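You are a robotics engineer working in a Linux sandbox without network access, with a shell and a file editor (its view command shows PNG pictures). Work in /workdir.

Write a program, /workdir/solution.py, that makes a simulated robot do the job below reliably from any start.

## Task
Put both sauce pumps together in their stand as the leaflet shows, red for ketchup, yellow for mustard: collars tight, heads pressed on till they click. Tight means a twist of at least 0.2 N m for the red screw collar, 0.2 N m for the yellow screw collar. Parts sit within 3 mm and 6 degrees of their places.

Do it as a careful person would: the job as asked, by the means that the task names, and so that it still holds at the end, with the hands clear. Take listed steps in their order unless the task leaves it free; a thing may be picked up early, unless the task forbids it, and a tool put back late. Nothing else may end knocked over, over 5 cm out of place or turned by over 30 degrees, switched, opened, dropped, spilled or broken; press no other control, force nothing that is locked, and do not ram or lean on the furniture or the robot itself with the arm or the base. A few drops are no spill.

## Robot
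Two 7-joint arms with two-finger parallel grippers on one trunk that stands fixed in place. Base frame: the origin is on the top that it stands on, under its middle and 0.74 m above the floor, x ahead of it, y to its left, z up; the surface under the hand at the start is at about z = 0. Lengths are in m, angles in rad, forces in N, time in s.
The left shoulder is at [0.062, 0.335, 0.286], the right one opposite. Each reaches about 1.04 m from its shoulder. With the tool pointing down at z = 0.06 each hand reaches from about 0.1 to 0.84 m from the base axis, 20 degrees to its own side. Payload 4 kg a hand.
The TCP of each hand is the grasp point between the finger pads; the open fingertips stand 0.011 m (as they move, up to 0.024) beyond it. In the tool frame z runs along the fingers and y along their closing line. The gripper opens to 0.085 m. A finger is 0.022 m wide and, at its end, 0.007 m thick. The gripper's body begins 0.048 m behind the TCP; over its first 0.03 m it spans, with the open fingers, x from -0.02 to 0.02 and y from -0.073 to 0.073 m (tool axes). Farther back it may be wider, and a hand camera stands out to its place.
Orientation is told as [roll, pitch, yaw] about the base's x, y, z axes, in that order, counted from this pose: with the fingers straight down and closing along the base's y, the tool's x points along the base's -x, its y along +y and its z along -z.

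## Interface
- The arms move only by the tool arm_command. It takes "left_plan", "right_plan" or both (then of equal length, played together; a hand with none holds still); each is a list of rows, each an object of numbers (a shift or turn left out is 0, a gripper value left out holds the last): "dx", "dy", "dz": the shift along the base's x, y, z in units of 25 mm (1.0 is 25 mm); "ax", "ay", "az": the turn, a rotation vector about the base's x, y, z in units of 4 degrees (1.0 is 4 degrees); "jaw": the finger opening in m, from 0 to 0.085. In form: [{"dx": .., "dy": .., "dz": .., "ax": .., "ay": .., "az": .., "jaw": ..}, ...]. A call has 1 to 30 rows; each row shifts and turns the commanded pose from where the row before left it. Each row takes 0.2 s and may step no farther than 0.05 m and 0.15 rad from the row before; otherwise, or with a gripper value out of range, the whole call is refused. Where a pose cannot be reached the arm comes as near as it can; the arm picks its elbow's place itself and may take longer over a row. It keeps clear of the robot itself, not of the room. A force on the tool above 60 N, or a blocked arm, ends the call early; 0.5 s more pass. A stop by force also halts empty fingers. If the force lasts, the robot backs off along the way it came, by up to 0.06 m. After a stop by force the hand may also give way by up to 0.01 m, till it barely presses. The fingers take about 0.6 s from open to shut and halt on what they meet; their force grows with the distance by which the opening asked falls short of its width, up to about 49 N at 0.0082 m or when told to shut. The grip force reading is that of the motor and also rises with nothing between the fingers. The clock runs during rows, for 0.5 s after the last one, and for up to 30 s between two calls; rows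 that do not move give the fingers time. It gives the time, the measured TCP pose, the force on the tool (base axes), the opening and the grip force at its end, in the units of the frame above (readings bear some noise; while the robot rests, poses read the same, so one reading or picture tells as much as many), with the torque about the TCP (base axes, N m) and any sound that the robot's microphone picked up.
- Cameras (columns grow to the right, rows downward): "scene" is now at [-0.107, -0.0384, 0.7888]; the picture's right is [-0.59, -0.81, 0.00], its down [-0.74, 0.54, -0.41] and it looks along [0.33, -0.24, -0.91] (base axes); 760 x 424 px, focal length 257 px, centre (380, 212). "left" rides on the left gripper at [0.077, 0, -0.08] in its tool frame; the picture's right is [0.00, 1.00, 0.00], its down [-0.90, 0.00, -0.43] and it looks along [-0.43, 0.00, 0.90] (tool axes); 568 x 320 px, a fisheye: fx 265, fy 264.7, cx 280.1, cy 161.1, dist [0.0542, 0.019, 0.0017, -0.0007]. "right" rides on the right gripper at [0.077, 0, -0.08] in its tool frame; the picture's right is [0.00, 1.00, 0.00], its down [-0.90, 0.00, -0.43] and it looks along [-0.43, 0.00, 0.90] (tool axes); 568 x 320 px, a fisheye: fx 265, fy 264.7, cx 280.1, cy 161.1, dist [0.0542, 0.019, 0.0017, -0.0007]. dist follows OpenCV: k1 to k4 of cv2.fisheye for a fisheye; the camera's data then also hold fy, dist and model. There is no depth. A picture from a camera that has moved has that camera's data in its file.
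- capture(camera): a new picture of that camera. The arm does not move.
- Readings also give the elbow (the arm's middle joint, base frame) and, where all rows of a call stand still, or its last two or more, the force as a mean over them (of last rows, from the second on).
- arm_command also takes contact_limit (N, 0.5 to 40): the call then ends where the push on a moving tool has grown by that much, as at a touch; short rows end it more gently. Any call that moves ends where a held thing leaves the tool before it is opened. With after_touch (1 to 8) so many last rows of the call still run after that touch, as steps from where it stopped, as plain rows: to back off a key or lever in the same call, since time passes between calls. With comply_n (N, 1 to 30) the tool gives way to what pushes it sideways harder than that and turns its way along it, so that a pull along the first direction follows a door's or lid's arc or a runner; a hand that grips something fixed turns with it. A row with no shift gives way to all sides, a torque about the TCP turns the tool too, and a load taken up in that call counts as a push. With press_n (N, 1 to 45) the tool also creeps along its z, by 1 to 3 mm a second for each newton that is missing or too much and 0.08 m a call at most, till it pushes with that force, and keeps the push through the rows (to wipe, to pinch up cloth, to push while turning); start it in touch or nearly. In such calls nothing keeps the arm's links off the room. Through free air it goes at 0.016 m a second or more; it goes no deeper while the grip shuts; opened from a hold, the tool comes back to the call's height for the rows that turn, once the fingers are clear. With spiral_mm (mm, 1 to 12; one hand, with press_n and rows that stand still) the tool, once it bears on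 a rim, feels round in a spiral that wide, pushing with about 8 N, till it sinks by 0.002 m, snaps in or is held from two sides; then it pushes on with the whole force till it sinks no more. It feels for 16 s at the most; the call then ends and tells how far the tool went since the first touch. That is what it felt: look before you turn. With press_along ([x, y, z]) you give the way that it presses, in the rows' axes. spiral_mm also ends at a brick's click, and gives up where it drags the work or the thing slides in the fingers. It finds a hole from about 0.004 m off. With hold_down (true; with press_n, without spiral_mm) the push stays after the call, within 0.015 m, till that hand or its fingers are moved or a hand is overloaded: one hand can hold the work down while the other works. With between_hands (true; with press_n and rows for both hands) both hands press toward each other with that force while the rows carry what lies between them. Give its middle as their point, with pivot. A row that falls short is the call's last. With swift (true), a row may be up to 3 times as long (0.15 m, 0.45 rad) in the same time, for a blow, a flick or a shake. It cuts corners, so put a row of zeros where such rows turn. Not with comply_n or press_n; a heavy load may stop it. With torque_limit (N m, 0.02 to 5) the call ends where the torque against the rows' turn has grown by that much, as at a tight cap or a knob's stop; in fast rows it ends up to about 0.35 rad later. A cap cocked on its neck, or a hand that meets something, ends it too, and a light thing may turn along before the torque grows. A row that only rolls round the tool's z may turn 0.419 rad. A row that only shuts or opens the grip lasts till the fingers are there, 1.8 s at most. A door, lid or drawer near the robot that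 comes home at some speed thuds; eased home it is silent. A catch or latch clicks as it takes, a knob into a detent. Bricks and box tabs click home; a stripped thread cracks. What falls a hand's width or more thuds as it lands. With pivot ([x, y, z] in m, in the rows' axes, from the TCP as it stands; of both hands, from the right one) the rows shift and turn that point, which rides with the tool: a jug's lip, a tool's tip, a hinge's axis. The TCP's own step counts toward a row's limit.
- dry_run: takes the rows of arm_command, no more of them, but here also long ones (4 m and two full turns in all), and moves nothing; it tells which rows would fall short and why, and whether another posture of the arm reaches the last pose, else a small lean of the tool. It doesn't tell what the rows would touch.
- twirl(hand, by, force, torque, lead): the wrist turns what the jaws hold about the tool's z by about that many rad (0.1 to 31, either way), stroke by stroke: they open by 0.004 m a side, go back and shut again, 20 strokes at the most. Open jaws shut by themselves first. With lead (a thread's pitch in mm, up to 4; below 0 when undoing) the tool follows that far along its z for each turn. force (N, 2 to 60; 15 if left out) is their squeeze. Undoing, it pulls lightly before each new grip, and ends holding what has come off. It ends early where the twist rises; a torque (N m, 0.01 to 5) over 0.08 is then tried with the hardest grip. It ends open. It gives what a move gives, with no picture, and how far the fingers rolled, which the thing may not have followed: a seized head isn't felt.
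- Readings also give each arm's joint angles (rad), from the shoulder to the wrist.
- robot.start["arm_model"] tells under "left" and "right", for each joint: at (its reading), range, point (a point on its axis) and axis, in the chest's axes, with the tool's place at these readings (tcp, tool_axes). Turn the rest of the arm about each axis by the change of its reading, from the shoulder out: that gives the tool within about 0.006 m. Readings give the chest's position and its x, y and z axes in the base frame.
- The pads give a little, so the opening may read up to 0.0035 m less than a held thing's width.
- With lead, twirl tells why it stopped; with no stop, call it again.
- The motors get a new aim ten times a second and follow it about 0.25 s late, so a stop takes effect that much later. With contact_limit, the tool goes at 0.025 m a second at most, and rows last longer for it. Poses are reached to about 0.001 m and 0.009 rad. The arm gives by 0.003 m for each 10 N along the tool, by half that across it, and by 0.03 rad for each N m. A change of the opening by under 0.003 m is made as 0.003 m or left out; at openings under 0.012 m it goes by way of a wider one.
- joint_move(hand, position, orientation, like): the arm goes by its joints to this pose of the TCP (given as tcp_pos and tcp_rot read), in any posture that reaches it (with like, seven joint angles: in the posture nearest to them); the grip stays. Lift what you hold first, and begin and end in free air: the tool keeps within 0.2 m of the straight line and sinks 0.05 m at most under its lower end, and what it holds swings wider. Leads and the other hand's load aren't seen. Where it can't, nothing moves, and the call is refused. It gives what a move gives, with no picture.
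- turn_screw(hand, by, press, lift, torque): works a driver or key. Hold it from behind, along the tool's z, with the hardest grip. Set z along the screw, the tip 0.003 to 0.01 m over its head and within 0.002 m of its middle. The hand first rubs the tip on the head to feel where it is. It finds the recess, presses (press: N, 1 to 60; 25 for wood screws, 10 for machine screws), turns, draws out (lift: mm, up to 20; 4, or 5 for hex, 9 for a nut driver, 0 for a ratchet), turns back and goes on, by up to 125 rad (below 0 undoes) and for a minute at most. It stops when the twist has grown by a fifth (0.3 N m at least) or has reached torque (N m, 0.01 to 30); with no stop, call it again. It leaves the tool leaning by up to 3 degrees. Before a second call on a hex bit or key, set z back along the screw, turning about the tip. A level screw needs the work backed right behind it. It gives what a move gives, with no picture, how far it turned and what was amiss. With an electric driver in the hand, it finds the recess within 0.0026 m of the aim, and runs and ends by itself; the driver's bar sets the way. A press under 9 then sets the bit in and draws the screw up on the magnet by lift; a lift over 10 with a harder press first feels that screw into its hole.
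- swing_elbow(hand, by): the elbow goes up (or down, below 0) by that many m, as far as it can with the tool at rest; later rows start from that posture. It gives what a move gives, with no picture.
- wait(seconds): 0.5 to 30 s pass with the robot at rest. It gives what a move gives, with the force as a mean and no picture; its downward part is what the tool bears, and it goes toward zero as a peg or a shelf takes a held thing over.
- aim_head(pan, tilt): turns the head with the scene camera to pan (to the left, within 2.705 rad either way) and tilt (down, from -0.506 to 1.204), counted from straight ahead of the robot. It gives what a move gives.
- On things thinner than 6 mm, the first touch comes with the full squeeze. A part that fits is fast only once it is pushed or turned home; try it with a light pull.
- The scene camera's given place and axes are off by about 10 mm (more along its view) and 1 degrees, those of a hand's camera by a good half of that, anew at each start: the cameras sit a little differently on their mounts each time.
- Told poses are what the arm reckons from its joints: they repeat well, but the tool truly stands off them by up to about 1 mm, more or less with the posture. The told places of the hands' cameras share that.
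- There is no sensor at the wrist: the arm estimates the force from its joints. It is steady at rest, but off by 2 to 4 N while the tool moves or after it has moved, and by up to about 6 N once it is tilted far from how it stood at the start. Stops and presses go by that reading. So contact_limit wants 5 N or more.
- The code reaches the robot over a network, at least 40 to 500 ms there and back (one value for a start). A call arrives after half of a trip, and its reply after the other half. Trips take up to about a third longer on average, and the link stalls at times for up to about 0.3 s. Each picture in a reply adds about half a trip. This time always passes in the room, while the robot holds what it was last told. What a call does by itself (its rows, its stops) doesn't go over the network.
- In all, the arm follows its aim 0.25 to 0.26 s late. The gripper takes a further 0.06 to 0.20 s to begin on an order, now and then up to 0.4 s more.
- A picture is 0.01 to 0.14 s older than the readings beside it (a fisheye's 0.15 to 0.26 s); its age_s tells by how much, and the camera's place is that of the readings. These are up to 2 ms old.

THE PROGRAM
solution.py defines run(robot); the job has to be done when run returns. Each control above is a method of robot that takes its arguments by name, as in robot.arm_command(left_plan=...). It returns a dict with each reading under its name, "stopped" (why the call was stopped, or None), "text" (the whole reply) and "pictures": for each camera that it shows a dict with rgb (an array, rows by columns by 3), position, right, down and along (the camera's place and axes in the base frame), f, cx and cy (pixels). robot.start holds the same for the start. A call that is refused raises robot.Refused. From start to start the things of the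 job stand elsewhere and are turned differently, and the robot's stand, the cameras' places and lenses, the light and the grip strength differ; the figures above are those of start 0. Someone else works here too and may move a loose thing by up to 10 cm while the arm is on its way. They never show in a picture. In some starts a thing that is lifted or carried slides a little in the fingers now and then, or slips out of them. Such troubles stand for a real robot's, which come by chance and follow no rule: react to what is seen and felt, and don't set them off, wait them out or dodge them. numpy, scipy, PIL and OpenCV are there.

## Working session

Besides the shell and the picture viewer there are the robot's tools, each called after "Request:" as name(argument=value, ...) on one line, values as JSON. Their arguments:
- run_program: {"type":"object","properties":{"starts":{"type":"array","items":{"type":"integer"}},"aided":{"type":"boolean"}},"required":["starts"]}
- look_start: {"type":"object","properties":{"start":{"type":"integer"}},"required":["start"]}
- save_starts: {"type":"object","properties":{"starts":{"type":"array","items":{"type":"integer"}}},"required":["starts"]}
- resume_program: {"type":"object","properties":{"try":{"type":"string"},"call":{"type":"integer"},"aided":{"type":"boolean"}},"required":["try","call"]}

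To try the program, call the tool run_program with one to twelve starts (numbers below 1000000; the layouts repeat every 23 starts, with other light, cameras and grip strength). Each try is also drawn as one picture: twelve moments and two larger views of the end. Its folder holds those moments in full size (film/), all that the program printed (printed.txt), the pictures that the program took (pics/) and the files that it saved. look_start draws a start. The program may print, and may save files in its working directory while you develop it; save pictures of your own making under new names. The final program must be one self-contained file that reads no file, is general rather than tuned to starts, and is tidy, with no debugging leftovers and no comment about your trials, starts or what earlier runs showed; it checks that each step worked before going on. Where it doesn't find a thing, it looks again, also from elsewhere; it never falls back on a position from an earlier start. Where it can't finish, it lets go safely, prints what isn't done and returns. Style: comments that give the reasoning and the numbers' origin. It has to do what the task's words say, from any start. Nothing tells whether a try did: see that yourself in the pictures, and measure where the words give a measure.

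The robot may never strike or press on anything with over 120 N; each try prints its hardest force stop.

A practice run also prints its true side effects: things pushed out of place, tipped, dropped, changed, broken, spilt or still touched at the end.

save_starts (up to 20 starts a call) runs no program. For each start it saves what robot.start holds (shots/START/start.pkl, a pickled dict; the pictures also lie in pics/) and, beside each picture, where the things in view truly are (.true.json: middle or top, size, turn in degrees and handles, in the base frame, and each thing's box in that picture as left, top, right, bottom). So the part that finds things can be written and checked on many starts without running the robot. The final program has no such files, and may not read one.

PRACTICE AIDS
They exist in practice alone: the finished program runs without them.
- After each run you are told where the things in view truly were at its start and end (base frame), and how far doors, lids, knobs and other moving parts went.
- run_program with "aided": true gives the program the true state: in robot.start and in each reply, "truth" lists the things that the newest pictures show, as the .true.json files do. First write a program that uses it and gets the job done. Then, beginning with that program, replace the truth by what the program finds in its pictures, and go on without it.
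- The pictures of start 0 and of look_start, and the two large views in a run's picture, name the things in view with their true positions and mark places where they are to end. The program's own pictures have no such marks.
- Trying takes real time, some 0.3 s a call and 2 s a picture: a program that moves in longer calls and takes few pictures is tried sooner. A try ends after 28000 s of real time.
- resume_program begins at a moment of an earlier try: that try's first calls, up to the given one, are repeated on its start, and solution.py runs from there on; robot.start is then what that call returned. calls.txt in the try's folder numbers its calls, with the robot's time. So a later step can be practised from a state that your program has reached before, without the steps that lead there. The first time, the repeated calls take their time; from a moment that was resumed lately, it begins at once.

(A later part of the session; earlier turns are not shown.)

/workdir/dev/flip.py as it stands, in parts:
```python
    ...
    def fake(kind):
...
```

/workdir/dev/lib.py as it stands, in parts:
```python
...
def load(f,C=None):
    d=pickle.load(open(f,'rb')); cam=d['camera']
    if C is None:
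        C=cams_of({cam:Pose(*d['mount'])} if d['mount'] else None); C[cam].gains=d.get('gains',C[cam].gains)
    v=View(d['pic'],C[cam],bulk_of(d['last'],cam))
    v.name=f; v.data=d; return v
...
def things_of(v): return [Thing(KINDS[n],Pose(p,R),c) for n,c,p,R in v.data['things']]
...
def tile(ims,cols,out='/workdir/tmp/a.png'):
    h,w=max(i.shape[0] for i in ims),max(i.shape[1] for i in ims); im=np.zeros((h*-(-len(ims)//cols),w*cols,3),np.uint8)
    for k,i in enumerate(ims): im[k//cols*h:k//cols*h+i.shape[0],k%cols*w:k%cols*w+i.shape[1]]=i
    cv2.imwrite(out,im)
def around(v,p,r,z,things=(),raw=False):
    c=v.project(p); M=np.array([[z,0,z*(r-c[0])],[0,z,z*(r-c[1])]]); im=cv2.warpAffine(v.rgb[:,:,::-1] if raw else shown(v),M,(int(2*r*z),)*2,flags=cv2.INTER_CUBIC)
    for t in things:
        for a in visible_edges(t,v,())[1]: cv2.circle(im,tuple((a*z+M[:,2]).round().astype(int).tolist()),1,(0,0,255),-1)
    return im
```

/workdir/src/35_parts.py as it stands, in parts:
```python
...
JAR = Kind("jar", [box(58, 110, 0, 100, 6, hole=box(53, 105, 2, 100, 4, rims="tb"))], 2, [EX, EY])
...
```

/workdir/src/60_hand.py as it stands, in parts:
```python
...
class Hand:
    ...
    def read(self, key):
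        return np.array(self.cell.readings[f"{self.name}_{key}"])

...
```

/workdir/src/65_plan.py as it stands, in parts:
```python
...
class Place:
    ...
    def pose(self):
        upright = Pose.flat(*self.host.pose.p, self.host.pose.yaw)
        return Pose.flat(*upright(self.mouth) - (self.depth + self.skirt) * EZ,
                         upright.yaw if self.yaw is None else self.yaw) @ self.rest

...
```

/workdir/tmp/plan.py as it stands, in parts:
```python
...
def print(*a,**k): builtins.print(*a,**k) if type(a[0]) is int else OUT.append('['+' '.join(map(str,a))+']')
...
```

```bash
cd /workdir && sed -n 300,600p src/80_job.py
```

```text
                if shows_in_bore(part.kind, self.sight_host(barrel, [view]), view):
                    return
        self.counter.lose(part)
        raise Trouble(f"the {part} is not in the barrel")

    # ---- the steps

    def move(self, part, places, depth=0):
        """Bring a part to one of the places, or a step nearer to that. Returns the last visit if it got there."""
        planner = Planner(self.cell, part, self.loose)
        plan = planner.transfer(places) or not depth and planner.transfer(self.places_aside(part))
        take, leave = plan or (planner.first_half(), None)
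        if not take:
            self.counter.lose(part)  # it may lie otherwise than it seemed
            raise Trouble(f"no hand can move the {part}")
        blockers = take.blockers + (leave.blockers if leave else [])
        if blockers and depth < 2:  # of two parts that are in each other's way, one has to be nudged
            self.move(blockers[0], self.places_aside(blockers[0]), depth + 1)
            return None
        self.take(take)
        far, angle = take.hand.hold.apart(take.grip.tool.inverse())
        if not leave:
            self.hand_over(take.hand)
            leave = self.way_to_leave(take.hand.other, self.places_aside(part))
        elif far > 0.004 or angle > 8 * DEG:
            leave = self.way_to_leave(take.hand, [leave.place])
        self.leave(leave)
        return leave if leave.place in places else None

    def hand_over(self, giver):
        """Pass the load to the other hand in the air. That rights a part which lies so that no one grip can."""
        taker, part = giver.other, giver.load
        grip, offset, posture, waiting = Planner(self.cell, part, self.loose).meeting(giver)
        giver.travel(posture)
        planned = giver.hold
        self.review_load(giver, giver.look())  # it may have swung on being turned over
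        far, angle = planned.apart(giver.hold)
        if far > 0.004 or angle > 8 * DEG:
            raise Trouble(f"the {part} has shifted in the fingers")
        goal = giver.pose @ giver.hold @ planned.inverse() @ offset
        taker.jaw(grip.width + TAKING[0][0])
        taker.travel(waiting, goal @ Pose(-WAITING * EZ))
        leaving = taker
        try:
            taker.glide(goal @ Pose(-0.05 * EZ))
            if taker.glide(goal, 0.015, contact_limit=8):
                taker.jaw(0)
            if abs(taker.gap - grip.width) > 0.003:
                raise Trouble(f"the other hand did not get hold of the {part}")
            giver.load, leaving = None, giver
            taker.load, taker.hold, taker.width = part, grip.tool.inverse(), taker.gap
        finally:
            leaving.jaw(leaving.gap + TAKING[0][0] * (leaving is giver or leaving.gap < grip.width + 0.003))
            leaving.glide(leaving.aim @ Pose(-WAITING * EZ), 0.06)
        giver.park()
        self.review_load(taker, taker.look())

    def way_to_leave(self, hand, places):
        """A visit that suits the way in which the part now sits in the fingers."""
        planner, grip = Planner(self.cell, hand.load, self.loose), Grip(hand.hold.inverse(), hand.gap, proven=True)
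        visit = planner.best_visit(hand, planner.leavings(grip, places), hand.joints)
        if not visit or visit.blockers:
            raise Trouble(f"the {hand.load} can't be put there as it is held")
        return visit

    def choose(self, kind, sauce):
        """The loose part for a step; of two alike the nearer."""
        for search in (self.counter.search_nearby, self.counter.search_everywhere):
            search()
            parts = [thing for thing in self.loose if thing.kind is kind and (thing.colour == sauce or thing.colour not in SAUCES)]
            if parts:
                return min(parts, key=lambda part: np.linalg.norm(part.middle - self.stand.middle))
        raise Trouble(f"no {kind.name} was found for the {sauce} pump")

    def clear_stand(self):
        """Put aside the parts that lie in the bays, or that the pumps would shut in."""
        pumps = [Thing(PUMP, self.place_of(JAR, sauce).pose) for sauce in SAUCES]
        for part in sorted(self.loose, key=lambda part: -part.kind.height):
            for _ in range(3):
                depth = overlap(part, pumps)
                if part.kind is JAR or depth < -0.045 or depth < -0.002 and Planner(self.cell, part, self.loose, pumps).can_take():
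                    break
                self.move(part, self.places_aside(part), 1)

    def put_in(self, kind, sauce):
        place = self.place_of(kind, sauce)
        for _ in range(5):
            part = self.choose(kind, sauce)
            if visit := self.move(part, [place]):
                break
        else:
            raise Trouble(f"the {part} did not get to its place")
        if kind in (BALL, SPRING):
            self.check_bore(visit.hand, part, place.host)
        else:
            self.check(visit.hand, part, place)
        self.pumps[sauce][kind] = part

    def check(self, hand, part, place):
        """Make sure that a part is in its place, and note how it sits there. If it isn't, it counts as loose."""
        for count in (4,) if part.kind is HEAD else (2, 4):  # in doubt, and at a spout, look from all sides
            off = self.inspect(hand, part, place, count)
            if off and seated(off):
                break
        if off and part.kind in (PLUNGER, HEAD) and entered(off, place):  # these stay as they are left
            part.pose = place.pose @ off
        elif off and seated(off):  # no other part can lean, or has more than about 1.2 mm of play
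            part.pose = place.pose @ Pose(off.p.clip(-0.0012, 0.0012) * [1, 1, 0], turn(off.yaw * EZ))
        else:
            for pump in self.pumps.values():
                if pump.get(part.kind) is part:
                    del pump[part.kind]
            if off:
                part.pose = place.pose @ off
            else:
                self.counter.lose(part)
            raise Trouble(f"the {part} does not sit in its place")

    def best_hand(self, part, visits):
        """The best of these visits to a part that is in place, by either hand."""
        planner = Planner(self.cell, part, self.loose)
        visits = [planner.best_visit(hand, visits, hand.joints) for hand in self.cell.hands]
        visits = [visit for visit in visits if visit and not visit.blockers]
        if not visits:
            raise Trouble(f"no hand reaches the {part} from above")
        return min(visits, key=lambda visit: visit.cost + visit.seconds + 8 * visit.hand.parked)

    def over_pump(self, part):
        """Bring the open fingers, straight from above, round a part that is in place. Returns the visit."""
        planner = Planner(self.cell, part, self.loose)
        # A head swings between the pads when held by its cap; its spout is a lever.
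        ways = list(side_grips(HEAD, 7, (16, 22), (11,), (90,), (-52,))) if part.kind is HEAD else grips(part.kind)
        best = min(grip.cost for grip in ways)
        visit = self.best_hand(part, [visit for grip in ways if grip.cost < best + 0.5 for visit in planner.takings(grip)])
        visit.part = part.at(part.pose)

        def look(thing, view):
            thing.pose = self.sight_host(part, [view]).pose

        self.come_down(visit, look)
        return visit

    def tighten(self, sauce):
        collar = self.pumps[sauce][COLLAR]
        visit = self.over_pump(collar)
        hand = visit.hand
        reply = self.cell.call("twirl", hand=hand.name, by=20, lead=PITCH, torque=TWIST)
        hand.aim = hand.pose
        self.rise(hand, visit)
        seat = Place(self.pumps[sauce][LID], (0, 0, 25), 12)
        collar.pose = seat.pose
        off = self.inspect(hand, collar, seat)
        if off and not seated(off):
            collar.pose = seat.pose.shifted(off.p[2] * EZ)
        if "torque asked for" not in str(reply["stopped"]) or not off or not seated(off):
            raise Trouble(f"the {collar} is not tight")

    def press(self, head):
        """Push a head down with the shut fingertips, some 6 N at a time, till it snaps."""
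        grip = Grip(Pose((0, 0, HEAD.height + 0.009 + fingertip(0)), TOOL_DOWN), 0)
        visits = [Visit(head, grip, head.pose @ turned @ grip.tool, 0, 0) for turned in equivalents(Pose(), COLLAR)]
        visit = self.best_hand(head, visits)
        hand = visit.hand
        hand.other.park()
        hand.travel(visit.posture, visit.top)
        hand.jaw(0)
        hand.glide(visit.tool, 0.04)
        rest = hand.read("contact_force")[2]
        for _ in range(20):
            hand.rows([{"dz": -0.08}, {}, {}, {}])
            hand.aim = hand.aim.shifted(-0.002 * EZ)
            if "snap" in self.cell.heard or hand.read("contact_force")[2] - rest > 50:  # the robot stops at 60 N
                break
        self.rise(hand, visit)
        return hand

    def click(self, sauce):
        head, place = self.pumps[sauce][HEAD], self.place_of(HEAD, sauce)
        if "snap" not in self.cell.heard:
            self.check(self.press(head), head, place)
        if "snap" not in self.cell.heard or head.pose.p[2] - place.pose.p[2] > 0.003:
            self.cell.heard = ""
            raise Trouble(f"the {head} has not clicked home")

    def straighten(self, part, place):
        """Bring a plunger or a head into line with its pump. It isn't lifted: that would pull the barrel out."""
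        for leeway in (1, 1.2, 1.4, 1.5):  # a part is measured to about 1 mm and 1 degree
            off = place.pose_near(part.pose, part.kind).inverse() @ part.pose
            high = off.p[2] / 0.002 if part.kind is PLUNGER else 0
            spout = np.arccos(off.R[1, 1].clip(-1, 1)) if part.kind is HEAD else 0  # 1.7 degrees are 2 mm at its tip
            if max(high, off.tilt / (3.5 * DEG), spout / (1.7 * DEG)) < leeway:
                return
            visit = self.over_pump(part)
            hand, seen = visit.hand, visit.part.pose
            goal = seen @ Pose(R=off.R.T) @ seen.inverse() @ hand.aim
            hand.jaw(0)
            hand.glide(goal, 0.005, contact_limit=25)
            if high > 0.75:
                hand.push(place.push + 6)
                hand.line_up(goal.p)
            hand.jaw(visit.opening)
            self.rise(hand, visit)
            part.pose = place.pose_near(part.pose, part.kind)
            self.check(hand, part, place)
        raise Trouble(f"the {part} does not stay in line")

    def step(self, kind, sauce):
        if kind is JAR:
            self.counter.search_nearby()
            self.clear_stand()
        if kind not in self.pumps[sauce]:
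            self.put_in(kind, sauce)
        if kind is COLLAR:
            self.tighten(sauce)
        if kind is HEAD:
            self.click(sauce)
        if kind in (PLUNGER, HEAD):
            part, place = self.pumps[sauce][kind], self.place_of(kind, sauce)
            self.straighten(part, place)
            part.pose = place.pose_near(part.pose, kind)

    def set_down(self, hand):
        """The last resort: leave the load on a free spot just as it is held, and see afterward how it lies."""
        hand.check_load()
        R = hand.pose.R if hand.pose.axis[2] < -0.7 else TOOL_DOWN  # a level hand can't go down to the counter
        poses = [Pose(spot + (OVER_PUMPS + 0.12) * EZ, turn(yaw * DEG * EZ) @ R)
                 for spot in self.counter.free_spots(hand.load, self.stand.pose.p, hand) for yaw in range(0, 360, 45)]
        with contextlib.suppress(Trouble):
            hand.travel(*hand.best_of(poses, np.zeros(len(poses))))
        top = hand.aim
        hand.glide(top.shifted((hand.sag - top.p[2]) * EZ), 0.025, contact_limit=TOUCH)
        self.let_go(hand)
        hand.glide(top, 0.06)

    def let_go(self, hand):
        """Open the fingers, without knowing where their load is going to lie."""
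        part, hand.load = hand.load, None
        part.pose = hand.pose @ hand.hold
        self.counter.lose(part)
        hand.jaw(hand.gap + LETTING_GO)

    def withdraw(self):
        """After trouble: the hands go up, and put down what they still hold."""
        for hand in self.cell.hands:
            if hand.load and hand.dropped():
                self.let_go(hand)
            rise = OVER_PUMPS + hand.sag - hand.pose.p[2]
            if rise > 0:
                hand.aim = hand.pose
                hand.glide(hand.aim.shifted(rise * EZ), 0.06)
            with contextlib.suppress(Trouble):
                if hand.load:
                    self.leave(self.way_to_leave(hand, self.places_aside(hand.load, drop=8)))
            if hand.load:
                self.set_down(hand)

    def run(self):
        self.stand = self.counter.survey()
        for kind, sauce in itertools.product(STEPS, SAUCES):
            self.doubted, self.cell.heard = {}, ""
            for attempt in range(ATTEMPTS if len(self.finished[sauce]) == list(STEPS).index(kind) else 0):
                self.cell.setbacks = attempt
                try:
                    self.withdraw()
                    self.step(kind, sauce)
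                    self.finished[sauce].append(kind)
                    break
                except Trouble as trouble:
                    print(f"{sauce} {kind.name}: {trouble}")


def run(robot):
    job = Job(robot)
    try:
        job.run()
        job.withdraw()
        for hand in job.cell.hands:
            hand.park()
    except Trouble as trouble:
        print(trouble)
    for sauce, finished in job.finished.items():
        missing = [kind.name for kind in STEPS if kind not in finished]
        print(f"{sauce} pump: " + (f"not done: {', '.join(missing)}" if missing else "done"))
```

```bash
cd /workdir && cat src/70_counter.py; cat tmp/fake.py dev/lib.py dev/ed.py
```

```text
# ---------------------------------------------------------------- keeping track of what is on the counter

REACH = np.array([(-0.1, -0.8), (1.2, 0.8)])  # the corners of what the two arms can reach
TRAVEL_HEIGHT = 0.125  # over the tallest loose part: a barrel that stands on a board
MOUNT_SPREAD = np.r_[5 * MM, 5 * MM, 10 * MM, [0.6 * DEG] * 3]  # how far a hand camera sits off its told pose
FOUND, FAINT = 0.3, 0.15  # the share of its edges that bears a thing out, and the share that is worth a closer look
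# More is asked where other things pass for it: a straight edge for a long white part, a collar for a head, and from
# afar any glitter for a spring.
SURE = 0.43
# The survey's pictures, from 0.43 m up: (heading from the shoulder toward the other arm, distance, slant).
SWEEP = ((-24, 0.72, 15), (3, 0.8, 20), (27, 0.82, 20), (50, 0.68, 15), (70, 0.42, 12),
         (40, 0.36, 3), (5, 0.36, 3), (-35, 0.36, 3))
# Large things are looked for first, so that their edges aren't taken for small ones.
SEARCH_ORDER = (("leaflet",), ("stand", "board", "jar", "lid"), ("head", "barrel"), ("collar", "plunger"),
                ("spring", "ball"))


class Counter:
    """Finds the things. Each is either in cell.things, in a hand, or in `lost` with its last pose as a hint."""

    def __init__(self, cell):
        self.cell, self.sweeps = cell, 0
        self.lost = [Thing(LEAFLET), Thing(STAND)]
        for sauce in SAUCES:
            self.lost += [Thing(BOARDS[0], None, "blue"), Thing(JAR), Thing(BARREL), Thing(BALL),
                          Thing(SPRING, None, "wire"), *(Thing(kind, None, sauce) for kind in (LID, PLUNGER, COLLAR, HEAD))]
        self.hinted = []  # the lost things that have not yet been looked for round their hints
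        self.mirages = []  # (kind, point) where a closer look showed nothing
        self.footprints = None  # the points on which things stood at first
        self.touched = set()  # what the fingers have closed on, or tried to

    def others(self, *things):
        return [thing for thing in self.cell.things if thing not in things]

    def lose(self, thing):
        self.cell.things = self.others(thing)
        self.lost.append(thing)
        self.hinted.append(thing)

    # ---- taking pictures

    def sweep(self):
        """Pictures of the whole counter from both hands; each sweep from a little elsewhere."""
        views, shift = [], (0, 11, -9, 5)[self.sweeps % 4]
        self.sweeps += 1
        for hand in self.cell.hands:
            hand.other.park()
            for heading, distance, lean in SWEEP:
                heading = -np.sign(hand.arm.shoulder[1]) * (heading + shift) * DEG
                target = hand.arm.shoulder * [1, 1, 0] + turn(heading * EZ) @ EX * distance
                changes = np.array(list(itertools.product((0, 10, -10), (0, -20, 20))))
                poses = [camera_pose(target, slant(heading, angle), 0.43 / np.cos(angle), roll)
                         for angle, roll in (changes + (lean, 0)) * DEG]
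                with contextlib.suppress(Trouble):  # the pictures overlap, so one may be left out
                    hand.travel(*hand.best_of(poses, np.abs(changes) @ (0.6, 0.25)))
                    views.append(hand.look())
        return views

    def look_round(self, hand, point, count, distance=0.26, slants=(35, 20), seen=(), subject=()):
        """Pictures of a point from directions well apart, till there are `count` with those already seen."""
        hand.other.park()
        views, hiding = list(seen), [thing for thing in self.others(*subject) if thing.distance(point) > 0.005]
        directions = [(slant(heading * DEG, lean * DEG), 2 * k)
                      for k, lean in enumerate(slants) for heading in range(0, 360, 30)]
        directions = [(direction, cost + 50 * any(thing.crossed(point, point - distance * direction) > 0
                                                  for thing in [MAST, *hiding])) for direction, cost in directions]
        for _ in range(count + 3):
            if len(views) >= count:
                break
            options = []
            for direction, cost in directions:
                nearest = min((np.arccos(direction @ unit(point - view.pose.p) - 1e-9) for view in views), default=1)
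                if nearest > 0.5 * slants[0] * DEG:
                    poses = [camera_pose(point, direction, distance, roll * DEG) for roll in range(0, 360, 60)]
                    options += [(pose, cost + 4 * pose.axis[2] - 12 * min(nearest, 0.75)) for pose in poses]
            with contextlib.suppress(Trouble):
                hand.travel(*hand.best_of([pose for pose, _ in options], [cost for _, cost in options]))
                views.append(hand.look())
        return views

    # ---- finding

    def calibrate(self, views):
        """A first correction of both hand cameras, from the things that their colours give away."""
        cameras = [hand.camera for hand in self.cell.hands]
        for camera in cameras:
            balance(camera, views)
        for view in views:
            view.develop()
        leaflet = Chart(views, *REACH, [MAST], 0.006).guesses(Thing(LEAFLET), Pose(), 1)
        chart = Chart(views, *REACH, [MAST, *leaflet], 0.006)
        marks = chart.guesses(Thing(Kind("plate", BOARDS[0].solids[:1], 2), None, "blue"), Pose(), 2)
        marks += [guess for sauce in SAUCES for guess in chart.guesses(Thing(LID, None, sauce), Pose(), 1)]
        self.refine(marks, spread(10, 0.1, 0.1, 8), views, leaflet, (12, 8, 6, 4, 3, 2), MOUNT_SPREAD)

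    def refine(self, things, slack, views, others, reaches, mount_slack):
        fit([([thing], slack) for thing in things], views, others, reaches,
            {hand.camera: mount_slack for hand in self.cell.hands})
        for view in views:
            view.develop()

    def gather(self, views, low, high, follow_up=True):
        """Look for the lost things in these views of a patch of the counter. Faint signs of them become hints."""
        for names in SEARCH_ORDER:
            wanted = [thing for thing in self.lost if thing.kind.name in names]
            chart = wanted and Chart(views, low, high, [MAST, *self.cell.things])
            for name in sorted({str(thing) for thing in wanted}, key=lambda name: (names.index(name.split()[-1]), name)):
                alike, known = [thing for thing in wanted if str(thing) == name], [MAST, *self.cell.things]
                # A steel ball mirrors the board, so it hardly shows; but it is kept on the board's tee.
                likely = tees(known) if name == "ball" and not set(alike) <= self.touched else ()
                found = [(share, seen) for share, seen in identify(chart, alike[0], known, len(alike) + 1, likely)
                         if not any(kind is seen.kind and np.linalg.norm(seen.middle - point) < 0.015 and share < 0.5
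                                    for kind, point in self.mirages)]
                for share, seen in found[:len(alike)]:
                    thing = min(alike, key=lambda thing: np.linalg.norm(thing.middle - seen.middle))
                    alike.remove(thing)
                    doubtful = seen.kind in (JAR, BARREL, HEAD) or seen.kind is SPRING and follow_up
                    if share >= (SURE if doubtful else FOUND):
                        thing.kind, thing.pose = seen.kind, seen.pose
                        self.lost.remove(thing)
                        self.cell.things.append(thing)
                    elif share >= FAINT and follow_up:
                        thing.pose = seen.pose
                        self.hinted.append(thing)

    def survey(self):
        """Find all things, and with them how the cameras truly sit. Returns the stand."""
        for hand in self.cell.hands:
            hand.glide(hand.aim.shifted(max(BLIND_HEIGHT + 0.05 - hand.pose.p[2], 0) * EZ))
        views = self.sweep()
        self.calibrate(views)
        self.gather(views, *REACH)
        if any(thing.kind.radius > 0.05 for thing in self.lost):  # only with these known can the hands go lower
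            self.gather(self.sweep(), *REACH)
        stand = next((thing for thing in self.cell.things if thing.kind is STAND), None)
        if stand is None:
            raise Trouble("the stand was not found")
        self.cell.floor = TRAVEL_HEIGHT
        # Near pictures with the tool turned all ways tell a camera's shift from its tilt.
        for hand in self.cell.hands[::-1]:
            views += self.look_round(hand, stand.middle, 4, 0.27, subject=[stand])
        flat = [thing for thing in self.cell.things if thing.kind in (STAND, *BOARDS, JAR, LID) and thing.pose.tilt < DEG]
        self.refine(flat, spread(3, 0.1, 0.1, 2), views, self.others(*flat), (4, 3, 2, 1.5, 1.5), MOUNT_SPREAD / 2)
        for thing in self.others(*flat):
            if thing.kind is not LEAFLET:
                thing.pose = measure(thing, views, self.others(thing), (3, 2, 1.5))[0].pose
        self.search_nearby()
        self.footprints = np.vstack([thing.skin[thing.skin[:, 2] < 0.02, :2] for thing in self.cell.things])
        return stand

    def search_nearby(self):
        """Look round the places where things were lost; someone moves a thing by 0.1 m at most."""
        while self.hinted:
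            thing, views = self.hinted[-1], []
            point = thing.middle * [1, 1, 0] + 0.02 * EZ
            for hand in sorted(self.cell.hands, key=lambda hand: hand.remoteness(point)):
                if thing in self.lost:
                    views += self.look_round(hand, point, 4, 0.33, (25, 38, 10))
                    self.gather(views, point - 0.3, point + 0.3, follow_up=False)
            if thing in self.lost:
                self.mirages.append((thing.kind, thing.middle))
            self.hinted.pop()

    def search_everywhere(self):
        self.gather(self.sweep(), *REACH)
        self.search_nearby()

    # ---- checking

    def review(self, thing, views):
        """Refit a loose thing to new pictures. Returns False if they speak against its being there."""
        fitted, share, n = measure(thing, views, self.others(thing))
        before, n_before = support(thing, views, self.others(thing))
        if share >= max(FOUND, before - 0.1) and n >= 12:
            if thing.kind is SPRING:  # the ends of a coil are slanted, so one picture misplaces it by up to 3 mm
                return np.linalg.norm(fitted.middle - thing.middle) < 0.0045
            thing.pose = fitted.pose
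        return max(share, before) >= FOUND or n_before < 12

    def strays(self, things, view):
        """Those of the things that a picture should show clearly, and doesn't."""
        scores = [(thing, *support(thing, [view], self.others(thing))) for thing in things]
        return [thing for thing, share, n in scores if n >= 30 and share < 0.2 and not self.review(thing, [view])]

    def free_spots(self, part, near, hand):
        """Clear places on the counter that suit a hand, the best first. Between things there is sure to be counter."""
        points = np.mgrid[0.1:0.9:0.02, -0.6:0.6:0.02, 0:1].reshape(3, -1).T
        hull = Delaunay(self.footprints)
        points = points[np.all([hull.find_simplex((points + 0.03 * way)[:, :2]) >= 0 for way in (EX, EY, -EX, -EY)], 0)]
        room = np.min([thing.distance(points + z * EZ) for thing in [MAST, *self.others(part)] for z in (0.005, 0.05, 0.1)], 0)
        room -= part.kind.radius if part.kind is BARREL else np.linalg.norm((part.kind.skin - part.kind.middle)[:, :2], axis=1).max()
        stretch = np.abs(np.linalg.norm((points - hand.arm.shoulder)[:, :2], axis=1) - 0.48)
        cost = np.linalg.norm(points - near, axis=1) + 4 * (stretch - 0.15).clip(0) - 6 * room.clip(None, 0.055)
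        spots = []
        for point in points[np.argsort(cost)][room[np.argsort(cost)] > 0.005]:
            if len(spots) < 3 and all(np.linalg.norm(point - other) > 0.07 for other in [part.middle * [1, 1, 0], *spots]):
                spots.append(point)
        return spots
exec(open('/workdir/dev/lib.py').read())
class Fake:
    class Refused(Exception): pass
    def __init__(s,L): s.start=dict(start_of(L))
def setq(cell,hand,q):
    P=hand.arm.pose(q); r=cell.readings
    r[hand.name+'_joint angles']=q; r[hand.name+'_tcp_pos']=P.p; r[hand.name+'_tcp_rot']=Rotation.from_matrix(P.R@TOOL_DOWN).as_euler('xyz'); hand.aim=P
def job_at(f):
    v=load(f); L=int(f.split('start')[1].split('/')[0])%23
    job=Job(Fake(L)); job.cell.readings=dict(job.cell.readings); job.cell.readings.update(v.data['last']); job.cell.things=things_of(v); job.cell.floor=TRAVEL_HEIGHT
    job.stand=[t for t in job.cell.things if t.kind is STAND][0]; job.counter.footprints=np.vstack([t.skin[:,:2] for t in job.cell.things])
    for h in job.cell.hands: h.aim=h.pose
    return job,v
def layout(L):
    job=Job(Fake(L)); K={k.name:k for k in (*STEPS,STAND,LEAFLET)}
    job.cell.things=[Thing(K.get(n) or BOARDS[b],Pose(p,R),c) for n,b,c,p,R in pickle.load(open(f'/workdir/tmp/things{L}.pkl','rb'))]
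    job.counter.footprints=np.vstack([t.skin[:,:2] for t in job.cell.things]); job.cell.floor=TRAVEL_HEIGHT
    job.stand=[t for t in job.cell.things if t.kind is STAND][0]
    return job
import sys,pickle,glob,time,json,os; sys.path.insert(0,'/workdir/dev')
from mont import mont
for _f in sorted(glob.glob('/workdir/src/*.py')): exec(compile(open(_f).read(),_f,'exec'))
np.set_printoptions(precision=3,suppress=True,linewidth=170)
def six(x): return Pose(np.array(x[:3])*MM,turn(np.array(x[3:6])*DEG))
def start_of(n): return pickle.load(open(f'/workdir/shots/{n%23}/start.pkl','rb'))
def tool_of(last,h): return Pose(last[h+'_tcp_pos'],Rotation.from_euler('xyz',last[h+'_tcp_rot']).as_matrix()@TOOL_DOWN)
_arms={}
def bulk_of(last,cam):
    out=[]
    for h in HANDS:
        if h not in _arms: _arms[h]=Arm(start_of(0),h)
        P=tool_of(last,h); A=_arms[h]
        out+=[carried(gripper(min(max(last[h+'_finger_gap'],0),.085)),P.p[None],P.R[None])[0],A.link_balls(np.array(last[h+'_joint angles']))[0,:None if h!=cam else -4],[[*A.shoulder[:2],z,.048] for z in np.arange(.04,.3,.03)]]
    return np.vstack(out)
def cams_of(mounts=None):
    C={n:Camera(n) for n in ('left','right','scene')}
    for n,m in (mounts or {}).items(): C[n].mount=m
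    return C
def load(f,C=None):
    d=pickle.load(open(f,'rb')); cam=d['camera']
    if C is None:
        C=cams_of({cam:Pose(*d['mount'])} if d['mount'] else None); C[cam].gains=d.get('gains',C[cam].gains)
    v=View(d['pic'],C[cam],bulk_of(d['last'],cam))
    v.name=f; v.data=d; return v
def views_of(run,mounts=None,cams=HANDS,bal=True,n=None):
    C=cams_of(mounts)
    vs=[v for v in (load(f,C) for f in sorted(glob.glob(f'/workdir/runs/{run}/v???.pkl'))[:n]) if v.camera.name in cams]
    if bal:
        for c in cams: balance(C[c],vs[:16])
        for v in vs: v.develop()
    return vs
def shown(v): return (v.rgb[:,:,::-1]*(.6+.4*v.free[...,None])).astype(np.uint8)
M3={'right':six([-0.95,-0.38,-7.33,.93,.08,.73]),'left':six([6.07,.88,-1.09,-.19,-.01,-.14])}
C3=cams_of(M3)
def load_old(f,cam='right'):
    d=pickle.load(open(f,'rb')); v=View(d['pic'],C3[cam],bulk_of(d['last'],cam)); v.name=f; v.data=d; return v
def crop(v,things,others=(),z=4,pad=10,reach=2,draw=True):
    things=[t for t in things if v.faces(t)]
    if not things: return np.zeros((10,10,3),np.uint8)
    uv=np.vstack([v.project(t.pose(t.kind.skin)) for t in things])
    lo,hi=np.maximum(uv.min(0)-pad,0).astype(int),np.minimum(uv.max(0)+pad,v.size).astype(int)
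    if (hi-lo).min()<3: return np.zeros((10,10,3),np.uint8)
    if z>20: z=z/(hi-lo).max()
    im=cv2.resize(shown(v)[lo[1]:hi[1],lo[0]:hi[0]],None,fx=z,fy=z,interpolation=cv2.INTER_CUBIC)
    for t in things if draw else ():
        P,px,ac,lit,inner=visible_edges(t,v,[o for o in [*things,*others] if o is not t])
        if not len(P): continue
        o,c=find_edges(v,t.colour,px,ac,lit,inner,reach)
        for a,b,w in zip(px,px+o[:,None]*ac,c):
            A=tuple(((a-lo+.5)*z-.5).round().astype(int).tolist()); B=tuple(((b-lo+.5)*z-.5).round().astype(int).tolist())
            if w>.3: cv2.line(im,A,B,(0,200,0),1)
            cv2.circle(im,A,1,(255,60,0) if w>.3 else (255,0,255),-1)
    return im
BOARD=BOARDS[0]
NAMES={'sauce jar':'JAR','jar lid':'LID','pump barrel':'BARREL','valve ball':'BALL','pump spring':'SPRING','plunger':'PLUNGER','screw collar':'COLLAR','pump head':'HEAD','drying board':'BOARD','leaflet':'LEAFLET'}
def from_truth(t):
    n=t['name']; col=n.split()[0] if n.split()[0] in SAUCES else None
    k=globals().get(NAMES.get(n[len(col)+1:] if col else n,'_none'))
    if k is None: return None
    col=col or {'SPRING':'wire','BOARD':'blue'}.get(k.name.upper())
    R=turn(EZ*t['yaw']*DEG)
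    c=np.array([0,-.0305 if k is HEAD else 0,t['size'][2]/2])
    th=Thing(k,Pose(np.array(t['centre'])-R@c,R),col); th.true_tilt=t['tilt']; th.true_centre=np.array(t['centre']); return th
def truth_things(tr): return [x for x in map(from_truth,tr) if x]
RUNS={int(r.split('start')[1])%23:r.split('/')[-1] for r in sorted(glob.glob('/workdir/runs/01[345]_start*'))}
def all_truth(vs):
    T=[]
    for v in vs:
        for t in truth_things(v.data['truth'] or []):
            if not any(o.kind is t.kind and np.linalg.norm(o.pose.p-t.pose.p)<.01 for o in T): T.append(t)
    for t in T:
        if t.kind is BOARD:
            b=[t.pose.local(o.middle) for o in T if o.kind is BALL and np.linalg.norm(o.middle-t.middle)<.07]
            if b and b[0][0]<0 or not b and support(Thing(BOARDS[1],t.pose,'blue'),vs)[0]>support(t,vs)[0]: t.kind=BOARDS[1]
    return T
def to_six(P): return np.r_[P.p/MM,turn_vector(P.R)/DEG]
def mount_of(vs,cam):
    v=[v for v in vs if v.camera.name==cam][0]; return v.told.inverse()@v.pose
def cal_views(L):
    m=pickle.load(open('/workdir/tmp/mounts.pkl','rb'))[L]; return views_of(RUNS[L],{c:six(x) for c,x in m.items()})
def cams(vs): return list({v.camera.name:v.camera for v in vs}.values())
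def truth_all(L,vs):
    ST=pickle.load(open('/workdir/tmp/stands.pkl','rb')); T=all_truth(vs)+[Thing(STAND,Pose(*ST[L]).shifted(-ST[L][0][2]*EZ))]; T[-1].true_tilt=0; return T
def best_views(vs,t,n,b=8): return sorted([v for v in vs if v.faces(t) and v.shows(v.project(t.middle[None]),b)[0]],key=lambda v:np.linalg.norm(v.pose.p-t.middle))[:n]
KINDS={k.name:k for k in (*STEPS,STAND,LEAFLET,BOARDS[0])}
def things_of(v): return [Thing(KINDS[n],Pose(p,R),c) for n,c,p,R in v.data['things']]
def held_of(v):
    for h,(n,c,p,R) in v.data['holds'].items(): return Thing(KINDS[n],tool_of(v.data['last'],h)@Pose(p,R),c)
def logged(run,pat):
    import re
    return [(f[:-7]+f'v{int(l.split()[2][1:]):03d}.pkl',l) for f in sorted(glob.glob(f'/workdir/runs/{run}/log.txt')) for l in open(f) if re.search(pat,l)]
def nearest_truth(v,t):
    T=[x for x in truth_things(v.data['truth'] or []) if x.kind is t.kind]
    return min(T,key=lambda x:np.linalg.norm(x.true_centre-t.middle)) if T else None
def tile(ims,cols,out='/workdir/tmp/a.png'):
    h,w=max(i.shape[0] for i in ims),max(i.shape[1] for i in ims); im=np.zeros((h*-(-len(ims)//cols),w*cols,3),np.uint8)
    for k,i in enumerate(ims): im[k//cols*h:k//cols*h+i.shape[0],k%cols*w:k%cols*w+i.shape[1]]=i
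    cv2.imwrite(out,im)
def around(v,p,r,z,things=(),raw=False):
    c=v.project(p); M=np.array([[z,0,z*(r-c[0])],[0,z,z*(r-c[1])]]); im=cv2.warpAffine(v.rgb[:,:,::-1] if raw else shown(v),M,(int(2*r*z),)*2,flags=cv2.INTER_CUBIC)
    for t in things:
        for a in visible_edges(t,v,())[1]: cv2.circle(im,tuple((a*z+M[:,2]).round().astype(int).tolist()),1,(0,0,255),-1)
    return im
def sub(f,a,b,n=1):
    f='/workdir/'+f; s=open(f).read(); assert s.count(a)>=1,(f,a); open(f,'w').write(s.replace(a,b) if n==0 else s.replace(a,b,n))
def between(f,a,b,new):
    f='/workdir/'+f; s=open(f).read(); i=s.index(a); j=s.index(b,i) if b else len(s); open(f,'w').write(s[:i]+new+s[j:])
```

```bash
cd /workdir && cat src/55_find.py
```

```text
# ---------------------------------------------------------------- finding things

GRID = 0.0025  # about one and a half pixels of a survey picture
TILE = 4  # the lens is worked out once for so many cells each way


def unexplained(view, known):
    """A copy of a view in which the edges and colours of things already known are masked, like the robot."""
    mask = cv2.erode(view.free, np.ones((5, 5)), borderValue=0)
    for thing in filter(view.faces, known):
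        for piece in [thing, *thing.marks]:
            for pixel in visible_edges(piece, view, ())[1].round().astype(int).tolist():
                cv2.circle(mask, pixel, 3, 0, -1)
            if piece.colour in SAUCES or piece.kind in (LEAFLET, MAST.kind):
                for solid in piece.kind.solids:
                    points = piece.pose(solid.skin(0.02))
                    pixels = view.project(points[view.pose.local(points)[:, 2] > 0]).astype(np.int32)
                    if len(pixels):
                        cv2.fillConvexPoly(mask, cv2.convexHull(pixels), 0)
    view = copy.copy(view)
    view.free = mask
    return view


def balance(camera, views):
    """Find the colour cast. The steel counter is grey; the floor and the paper are warmer, the boards few."""
    points = np.mgrid[0.1:0.7:0.01, -0.4:0.4:0.01, 0:1].reshape(3, -1).T
    pixels = [(view, view.project(points)) for view in views if view.camera is camera]
    rgb = np.vstack([sample(view.smooth, at[view.shows(at)]) for view, at in pixels])
    logs = np.log(rgb[(rgb.min(1) > 60) & (rgb.max(1) < 245) & has_colour(rgb, None)])
    logs -= logs.mean(1, keepdims=True)
    cool = np.argsort(logs[:, 2] - logs[:, 0])[int(0.55 * len(logs)):int(0.8 * len(logs))]
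    camera.gains = camera.gains * np.exp(-np.median(logs[cool], axis=0))


class Chart:
    """What several views say about level planes over a patch of the counter.

    A rim shows at the same place in all views only on the plane at its own height, so clutter at other
    heights (the floor, the leaflet's drawings) fades in the mean.
    """

    def __init__(self, views, low, high, known=(), blur=0.002):
        self.views, self.layers = [unexplained(view, known) for view in views], {}
        self.low, self.blur = np.array(low[:2]), blur
        self.shape = tuple(TILE * np.ceil((high[:2] - self.low) / GRID / TILE).astype(int)[::-1])

    def _sight(self, view, level):
        """The part of the grid that a view sees steeply enough, its pixels, and how far each counts."""
        height = view.pose.p[2] - level * MM
        corners = (view.pose.p[:2] - self.low + 1.6 * abs(height) * np.array([[-1], [1]])) / GRID / TILE
        (x0, y0), (x1, y1) = corners.clip([[0], [1]], np.array(self.shape[::-1]) // TILE - [[1], [0]]).astype(int)
        x1, y1 = max(x1, x0 + 1), max(y1, y0 + 1)
        cells = TILE * np.dstack(np.meshgrid(np.arange(x0, x1), np.arange(y0, y1))) + (TILE - 1) / 2
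        points = np.insert(self.low + GRID * cells, 2, level * MM, axis=2)
        steep = height / np.linalg.norm(points - view.pose.p, axis=2)
        coarse = np.dstack([view.project(points), (5 * (steep - 0.55)).clip(0, 1)]).astype(np.float32)
        fine = cv2.resize(coarse, None, fx=TILE, fy=TILE)
        pixels = np.ascontiguousarray(fine[..., :2])
        weight = fine[..., 2] * cv2.remap(view.free, pixels, None, cv2.INTER_LINEAR)
        return np.s_[TILE * y0:TILE * y1, TILE * x0:TILE * x1], pixels, weight

    def layer(self, what, level):
        """The share of views with a colour at each place. "edges" gives their direction, as cos and sin of twice it."""
        if (what, level) not in self.layers:
            total, seen = np.zeros((2, *self.shape), np.float32), np.full(self.shape, 0.3, np.float32)
            for view in self.views:
                part, pixels, weight = self._sight(view, level)
                if what == "edges":
                    grey = cv2.remap(view.grey, pixels, None, cv2.INTER_LINEAR)
                    gx, gy = (cv2.Sobel(grey, -1, *order, scale=1 / 8) for order in ((1, 0), (0, 1)))
                    gain = weight / (gx * gx + gy * gy + 6 ** 2)  # a step of 12 grey levels counts half
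                    values = gain * (gx * gx - gy * gy), gain * 2 * gx * gy
                else:
                    values = [weight * cv2.remap(view.coloured(what), pixels, None, cv2.INTER_LINEAR)]
                for plane, value in zip(total, values):
                    plane[part] += value
                seen[part] += weight
            self.layers[what, level] = [cv2.GaussianBlur(plane / seen, (0, 0), self.blur / GRID)
                                        for plane in total[:1 + (what == "edges")]]
        return self.layers[what, level]

    def score(self, probes, yaw):
        """How well a shape, given by points on its rims, fits at each place in this yaw."""
        total, R = np.zeros(self.shape, np.float32), turn(yaw * EZ)
        for colour, point, normal in probes:
            (x, y, z), (nx, ny, _) = R @ point, R @ normal
            level = 4 * round(z / 0.004)
            if colour is None:
                terms = zip(self.layer("edges", level), (0, 0), (nx * nx - ny * ny, 2 * nx * ny))
            else:  # the colour is to be there inside the rim, and gone outside it
                side = 0.001 + 1.2 * self.blur
                terms = zip([self.layer(colour, level)[0]] * 2, (-side, side), (1, -1))
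            for layer, side, weight in terms:
                i, j = round((y + side * ny) / GRID), round((x + side * nx) / GRID)
                into, out_of = (np.s_[max(-s * i, 0):self.shape[0] - max(s * i, 0),
                                      max(-s * j, 0):self.shape[1] - max(s * j, 0)] for s in (1, -1))
                cv2.scaleAdd(layer[out_of], weight / len(probes), total[into], total[into])
        return total

    def guesses(self, thing, rest, count):
        """The best places for a thing in one of its rest poses."""
        kind, probes = thing.kind, rim_probes(thing.at(rest))
        repeats = 1 if rest.lies else kind.symmetry
        yaws = np.arange(0, 2 * np.pi / repeats, 2.5 * self.blur / min(kind.radius, 0.08)) if repeats else [0.0]
        best, best_yaw = np.zeros((2, *self.shape), np.float32)
        for yaw in yaws:
            score = self.score(probes, yaw)
            if rest.lies:  # a long edge, such as the counter's, suits a lying thing all along its length
                length = (turn(yaw * EZ) @ rest.axis * kind.height / GRID)[1::-1].astype(int)
                score -= sum(np.roll(score, way * length, (0, 1)) for way in (-1, 1)).clip(0) / 2
            best_yaw[score > best], best = yaw, np.maximum(best, score)
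        peaks = (best == ndimage.maximum_filter(best, int(kind.radius / GRID))) & (best > 0.35 * best.max())
        cells = np.argwhere(peaks)[np.argsort(-best[peaks])[:count]]
        return [thing.at(Pose.flat(*self.low + GRID * np.array([j, i]), 0, best_yaw[i, j]) @ rest) for i, j in cells]


def rim_probes(thing, most=60):
    """Level edges as seen from straight above: (colour, point, outward normal)."""
    probes, eye = [], thing.middle + 10 * EZ + [0.01, 0.003, 0]
    for piece in thing.marks if thing.kind is LEAFLET else [thing]:
        found = [solid.edges(piece.pose.local(eye), 0.004) for solid in piece.kind.solids]
        points, tangents, normals, _ = map(np.concatenate, zip(*found))
        points, tangents, normals = piece.pose(points), tangents @ piece.pose.R.T, normals @ piece.pose.R.T
        normals = unit(normals * [1, 1, 0])
        keep = (np.abs(tangents[:, 2]) < 0.9) & (piece.crossed(points + 1e-4 * normals, eye) < 0.0004)
        if piece.colour in CHROMA:  # only the outline shows in a mask of the colour
            beside = points + 0.003 * normals
            keep &= (piece.crossed(beside, beside - 0.03 * EZ) == 0) & (piece.crossed(beside, eye) == 0)
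        probes += [(piece.colour, point, normal) for point, normal in zip(points[keep], normals[keep])]
    return [probes[i] for i in np.unique(np.linspace(0, len(probes) - 1, most).round().astype(int))]


def ground(points, known):
    """The height of the plate or board under each point, or of the counter."""
    height = np.zeros(len(points))
    for thing in known:
        if thing.kind in (STAND, *BOARDS):
            plate = thing.kind.solids[0]
            height[plate.distance(thing.pose.local(points) * [1, 1, 0]) <= 0] = plate.z1
    return height


def tees(known):
    return [Pose(board.pose(spot * MM)) for board, spot in on_boards(TEE, known)]


def overlap(thing, known):
    """How deep a thing would stick in the others; below 0, the gap to the nearest."""
    near = [other for other in known
            if np.linalg.norm(other.middle - thing.middle) < other.kind.radius + thing.kind.radius]
    return -min([min(a.distance(b.skin).min(), a.distance(b.pose(b.kind.core)).min() - 0.005)
                 for other in near for a, b in ((thing, other), (other, thing))], default=0.05)


def has_room(thing, known):
    """Whether a thing can be there at all. A collar's open skirt may hang over a plate's corner."""
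    plates = [other for other in known if other.kind in (STAND, *BOARDS)]
    if any(other.kind is thing.kind and np.linalg.norm(other.middle - thing.middle) < thing.kind.solids[0].a
           for other in known):
        return False
    return overlap(thing, plates) < 0.008 and overlap(thing, [other for other in known if other not in plates]) < 0.004


def settled(thing, known):
    """The thing in its nearest rest pose, on what lies under it."""
    up = thing.pose.R[2]
    if thing.kind.symmetry:
        ups = [pose.R[2] for rest in thing.kind.rests for pose in equivalents(rest, thing.kind)]
    else:
        ups = [np.sin(rest.tilt) * unit(up * [1, 1, 0]) + np.cos(rest.tilt) * EZ for rest in thing.kind.rests]
    up = max(ups, key=up.dot)
    pose = thing.pose.turned(turn_vector(turn_onto(thing.pose.R @ up, EZ)), thing.middle)
    skin = pose(thing.kind.skin)
    for tee in tees(known) if thing.kind is BALL else ():
        if np.linalg.norm((tee.p - pose.p)[:2]) < 0.007:
            return thing.at(pose.shifted((tee.p[2] - pose.p[2]) * EZ))
    return thing.at(pose.shifted(-(skin[:, 2] - ground(skin, known)).min() * EZ))


def measure(thing, views, known, reaches=(5, 4, 3, 2, 1.5)):
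    """Fit a loose thing. It is taken to rest flat, unless the pictures clearly show it leaning on something.

    Returns the thing as fitted, the share of its edges that are borne out, and their number.
    """
    views = [view for view in views if view.faces(thing)]

    def fitted(pose, slack):
        trial = thing.at(pose)
        fit([([trial], slack)], views, known, reaches)
        return trial, *support(trial, views, known)

    options = [fitted(settled(thing, known).pose, spread(5, 0.1, 0.1, 8))]
    flat, share, _ = options[0]
    if thing.kind is BARREL and flat.pose.lies and share > 0.3:  # only its few end edges place it lengthwise
        options += [fitted(flat.pose.shifted(way * flat.pose.axis), spread(5, 0.1, 0.1, 8)) for way in (-0.005, 0.005)]
    best = max(options, key=lambda option: option[1])
    if overlap(thing, known) > -0.012:
        free, share, n = fitted(thing.pose.shifted(best[0].middle - flat.middle), spread(5, 2, 8, 8))
        far, angle = free.pose.apart(settled(free, known).pose)
        if (far > 0.005 or angle > 3 * DEG) and overlap(free, known) > -0.004 and share > best[1] + 0.02:
            return free, share, n
    return best


def variants(guess, known):
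    """A chart tells neither the ends of a long thing apart, nor whether a tall one leans on a bay's rim."""
    guess = settled(guess, known)
    yield guess
    if guess.kind in BOARDS:
        mirrored = Thing(BOARDS[guess.kind is BOARDS[0]], guess.pose, guess.colour)
        yield mirrored
        yield mirrored.at(guess.pose.turned(np.pi * EZ))
    if guess.kind in (STAND, *BOARDS) or guess.pose.lies and guess.kind is not SPRING:
        yield guess.at(guess.pose.turned(np.pi * EZ, guess.middle))
        if guess.kind is BARREL:  # it may be its body alone that suits the chart
            yield guess.at(guess.pose.turned(np.pi * EZ, guess.pose(0.08 * EZ)))
    elif guess.kind in (BARREL, PLUNGER) and overlap(guess, [thing for thing in known if thing.kind is STAND]) > -0.01:
        for heading in np.arange(6) * 60 * DEG:
            yield guess.at(guess.pose.turned(turn(heading * EZ) @ EX * 18 * DEG, guess.pose(guess.kind.height * EZ)))


def identify(chart, wanted, known, count=1, likely=()):
    """Things like the wanted one that aren't known yet, the best first, as (support, thing).

    At the `likely` poses a faint sign of it is enough.
    """
    rests = wanted.kind.rests
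    if wanted.kind in (BARREL, JAR):  # on a plate; a colour shows at any height, but edges only at their own
        rests = rests + [rest.shifted(0.009 * EZ) for rest in rests]
    guesses = [(guess, 0) for rest in rests for guess in chart.guesses(wanted, rest, count + 2)]
    options = []
    for guess, bonus in guesses + [(wanted.at(pose), 0.25) for pose in likely]:
        for thing in variants(guess, known):
            if overlap(thing, known) < 0.009:
                thing, share, n = measure(thing, chart.views, known)
                options.append((share * n / (n + 10) + bonus, thing))
    found = []
    for share, thing in sorted(options, key=lambda option: -option[0]):
        if has_room(thing, [*known, *(other for _, other in found)]):
            found.append((share, thing))
    return found


def shows_in_bore(kind, barrel, view):
    """Whether a picture taken straight down a barrel's bore shows a ball in it, or a spring."""
    def rings(radii, z):
        circle = turn(np.outer(np.arange(36) * 10 * DEG, EZ)) @ EX
        return sample(view.grey, view.project(barrel.pose((np.multiply.outer(radii, circle) + z * EZ) * MM)))

    if kind is BALL:  # it is some 4 times as bright as the floor round it; the empty seat is darker than that floor
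        return np.median(rings([1, 2, 3], 75)) > 1.5 * np.median(rings([7.5], 68))
    profiles = rings(np.arange(5, 11, 0.25), 108)  # the top coil is a bright ridge; a bare wall only brightens outward
    troughs = np.maximum(np.minimum.accumulate(profiles), np.minimum.accumulate(profiles[::-1])[::-1])
    return (profiles - troughs).max(0).mean() > 6
```

```bash
cd /workdir && cat > tmp/j1.py <<'E'
exec(open('/workdir/tmp/fake.py').read())
ims=[]
for r,ks in (('171',(43,44,45,46,80,81,82)),('169',(61,62,63,65,66))):
  for k in ks:
    v=load(f'/workdir/runs/023_start{r}/v{k:03d}.pkl')
    T=things_of(load(f'/workdir/runs/023_start{r}/v{(47 if r=="171" and k<60 else k if r=="171" else 93):03d}.pkl'))
    J=[t for t in T if t.kind is JAR and t.pose.lies]
    p=J[0].middle if J else np.array([.205,.045,.04])
    if J: print(r,k,J[0].middle,'mouth dir',J[0].pose.axis,'x',J[0].pose.R[:,0])
    ims.append(around(v,p,100,1.6,J))
tile(ims,4)
E
python tmp/j1.py
```

```text
171 43 [ 0.828 -0.262  0.029] mouth dir [ 0.412 -0.911  0.001] x [-0.     0.001  1.   ]
171 44 [ 0.828 -0.262  0.029] mouth dir [ 0.412 -0.911  0.001] x [-0.     0.001  1.   ]
171 45 [ 0.828 -0.262  0.029] mouth dir [ 0.412 -0.911  0.001] x [-0.     0.001  1.   ]
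171 46 [ 0.828 -0.262  0.029] mouth dir [ 0.412 -0.911  0.001] x [-0.     0.001  1.   ]
171 80 [ 0.829 -0.261  0.029] mouth dir [-0.417  0.909  0.   ] x [ 0.  0. -1.]
171 81 [ 0.83  -0.262  0.029] mouth dir [-0.419  0.908  0.   ] x [ 0.  0. -1.]
171 82 [ 0.828 -0.261  0.029] mouth dir [-0.416  0.909  0.   ] x [-0.  0. -1.]
```

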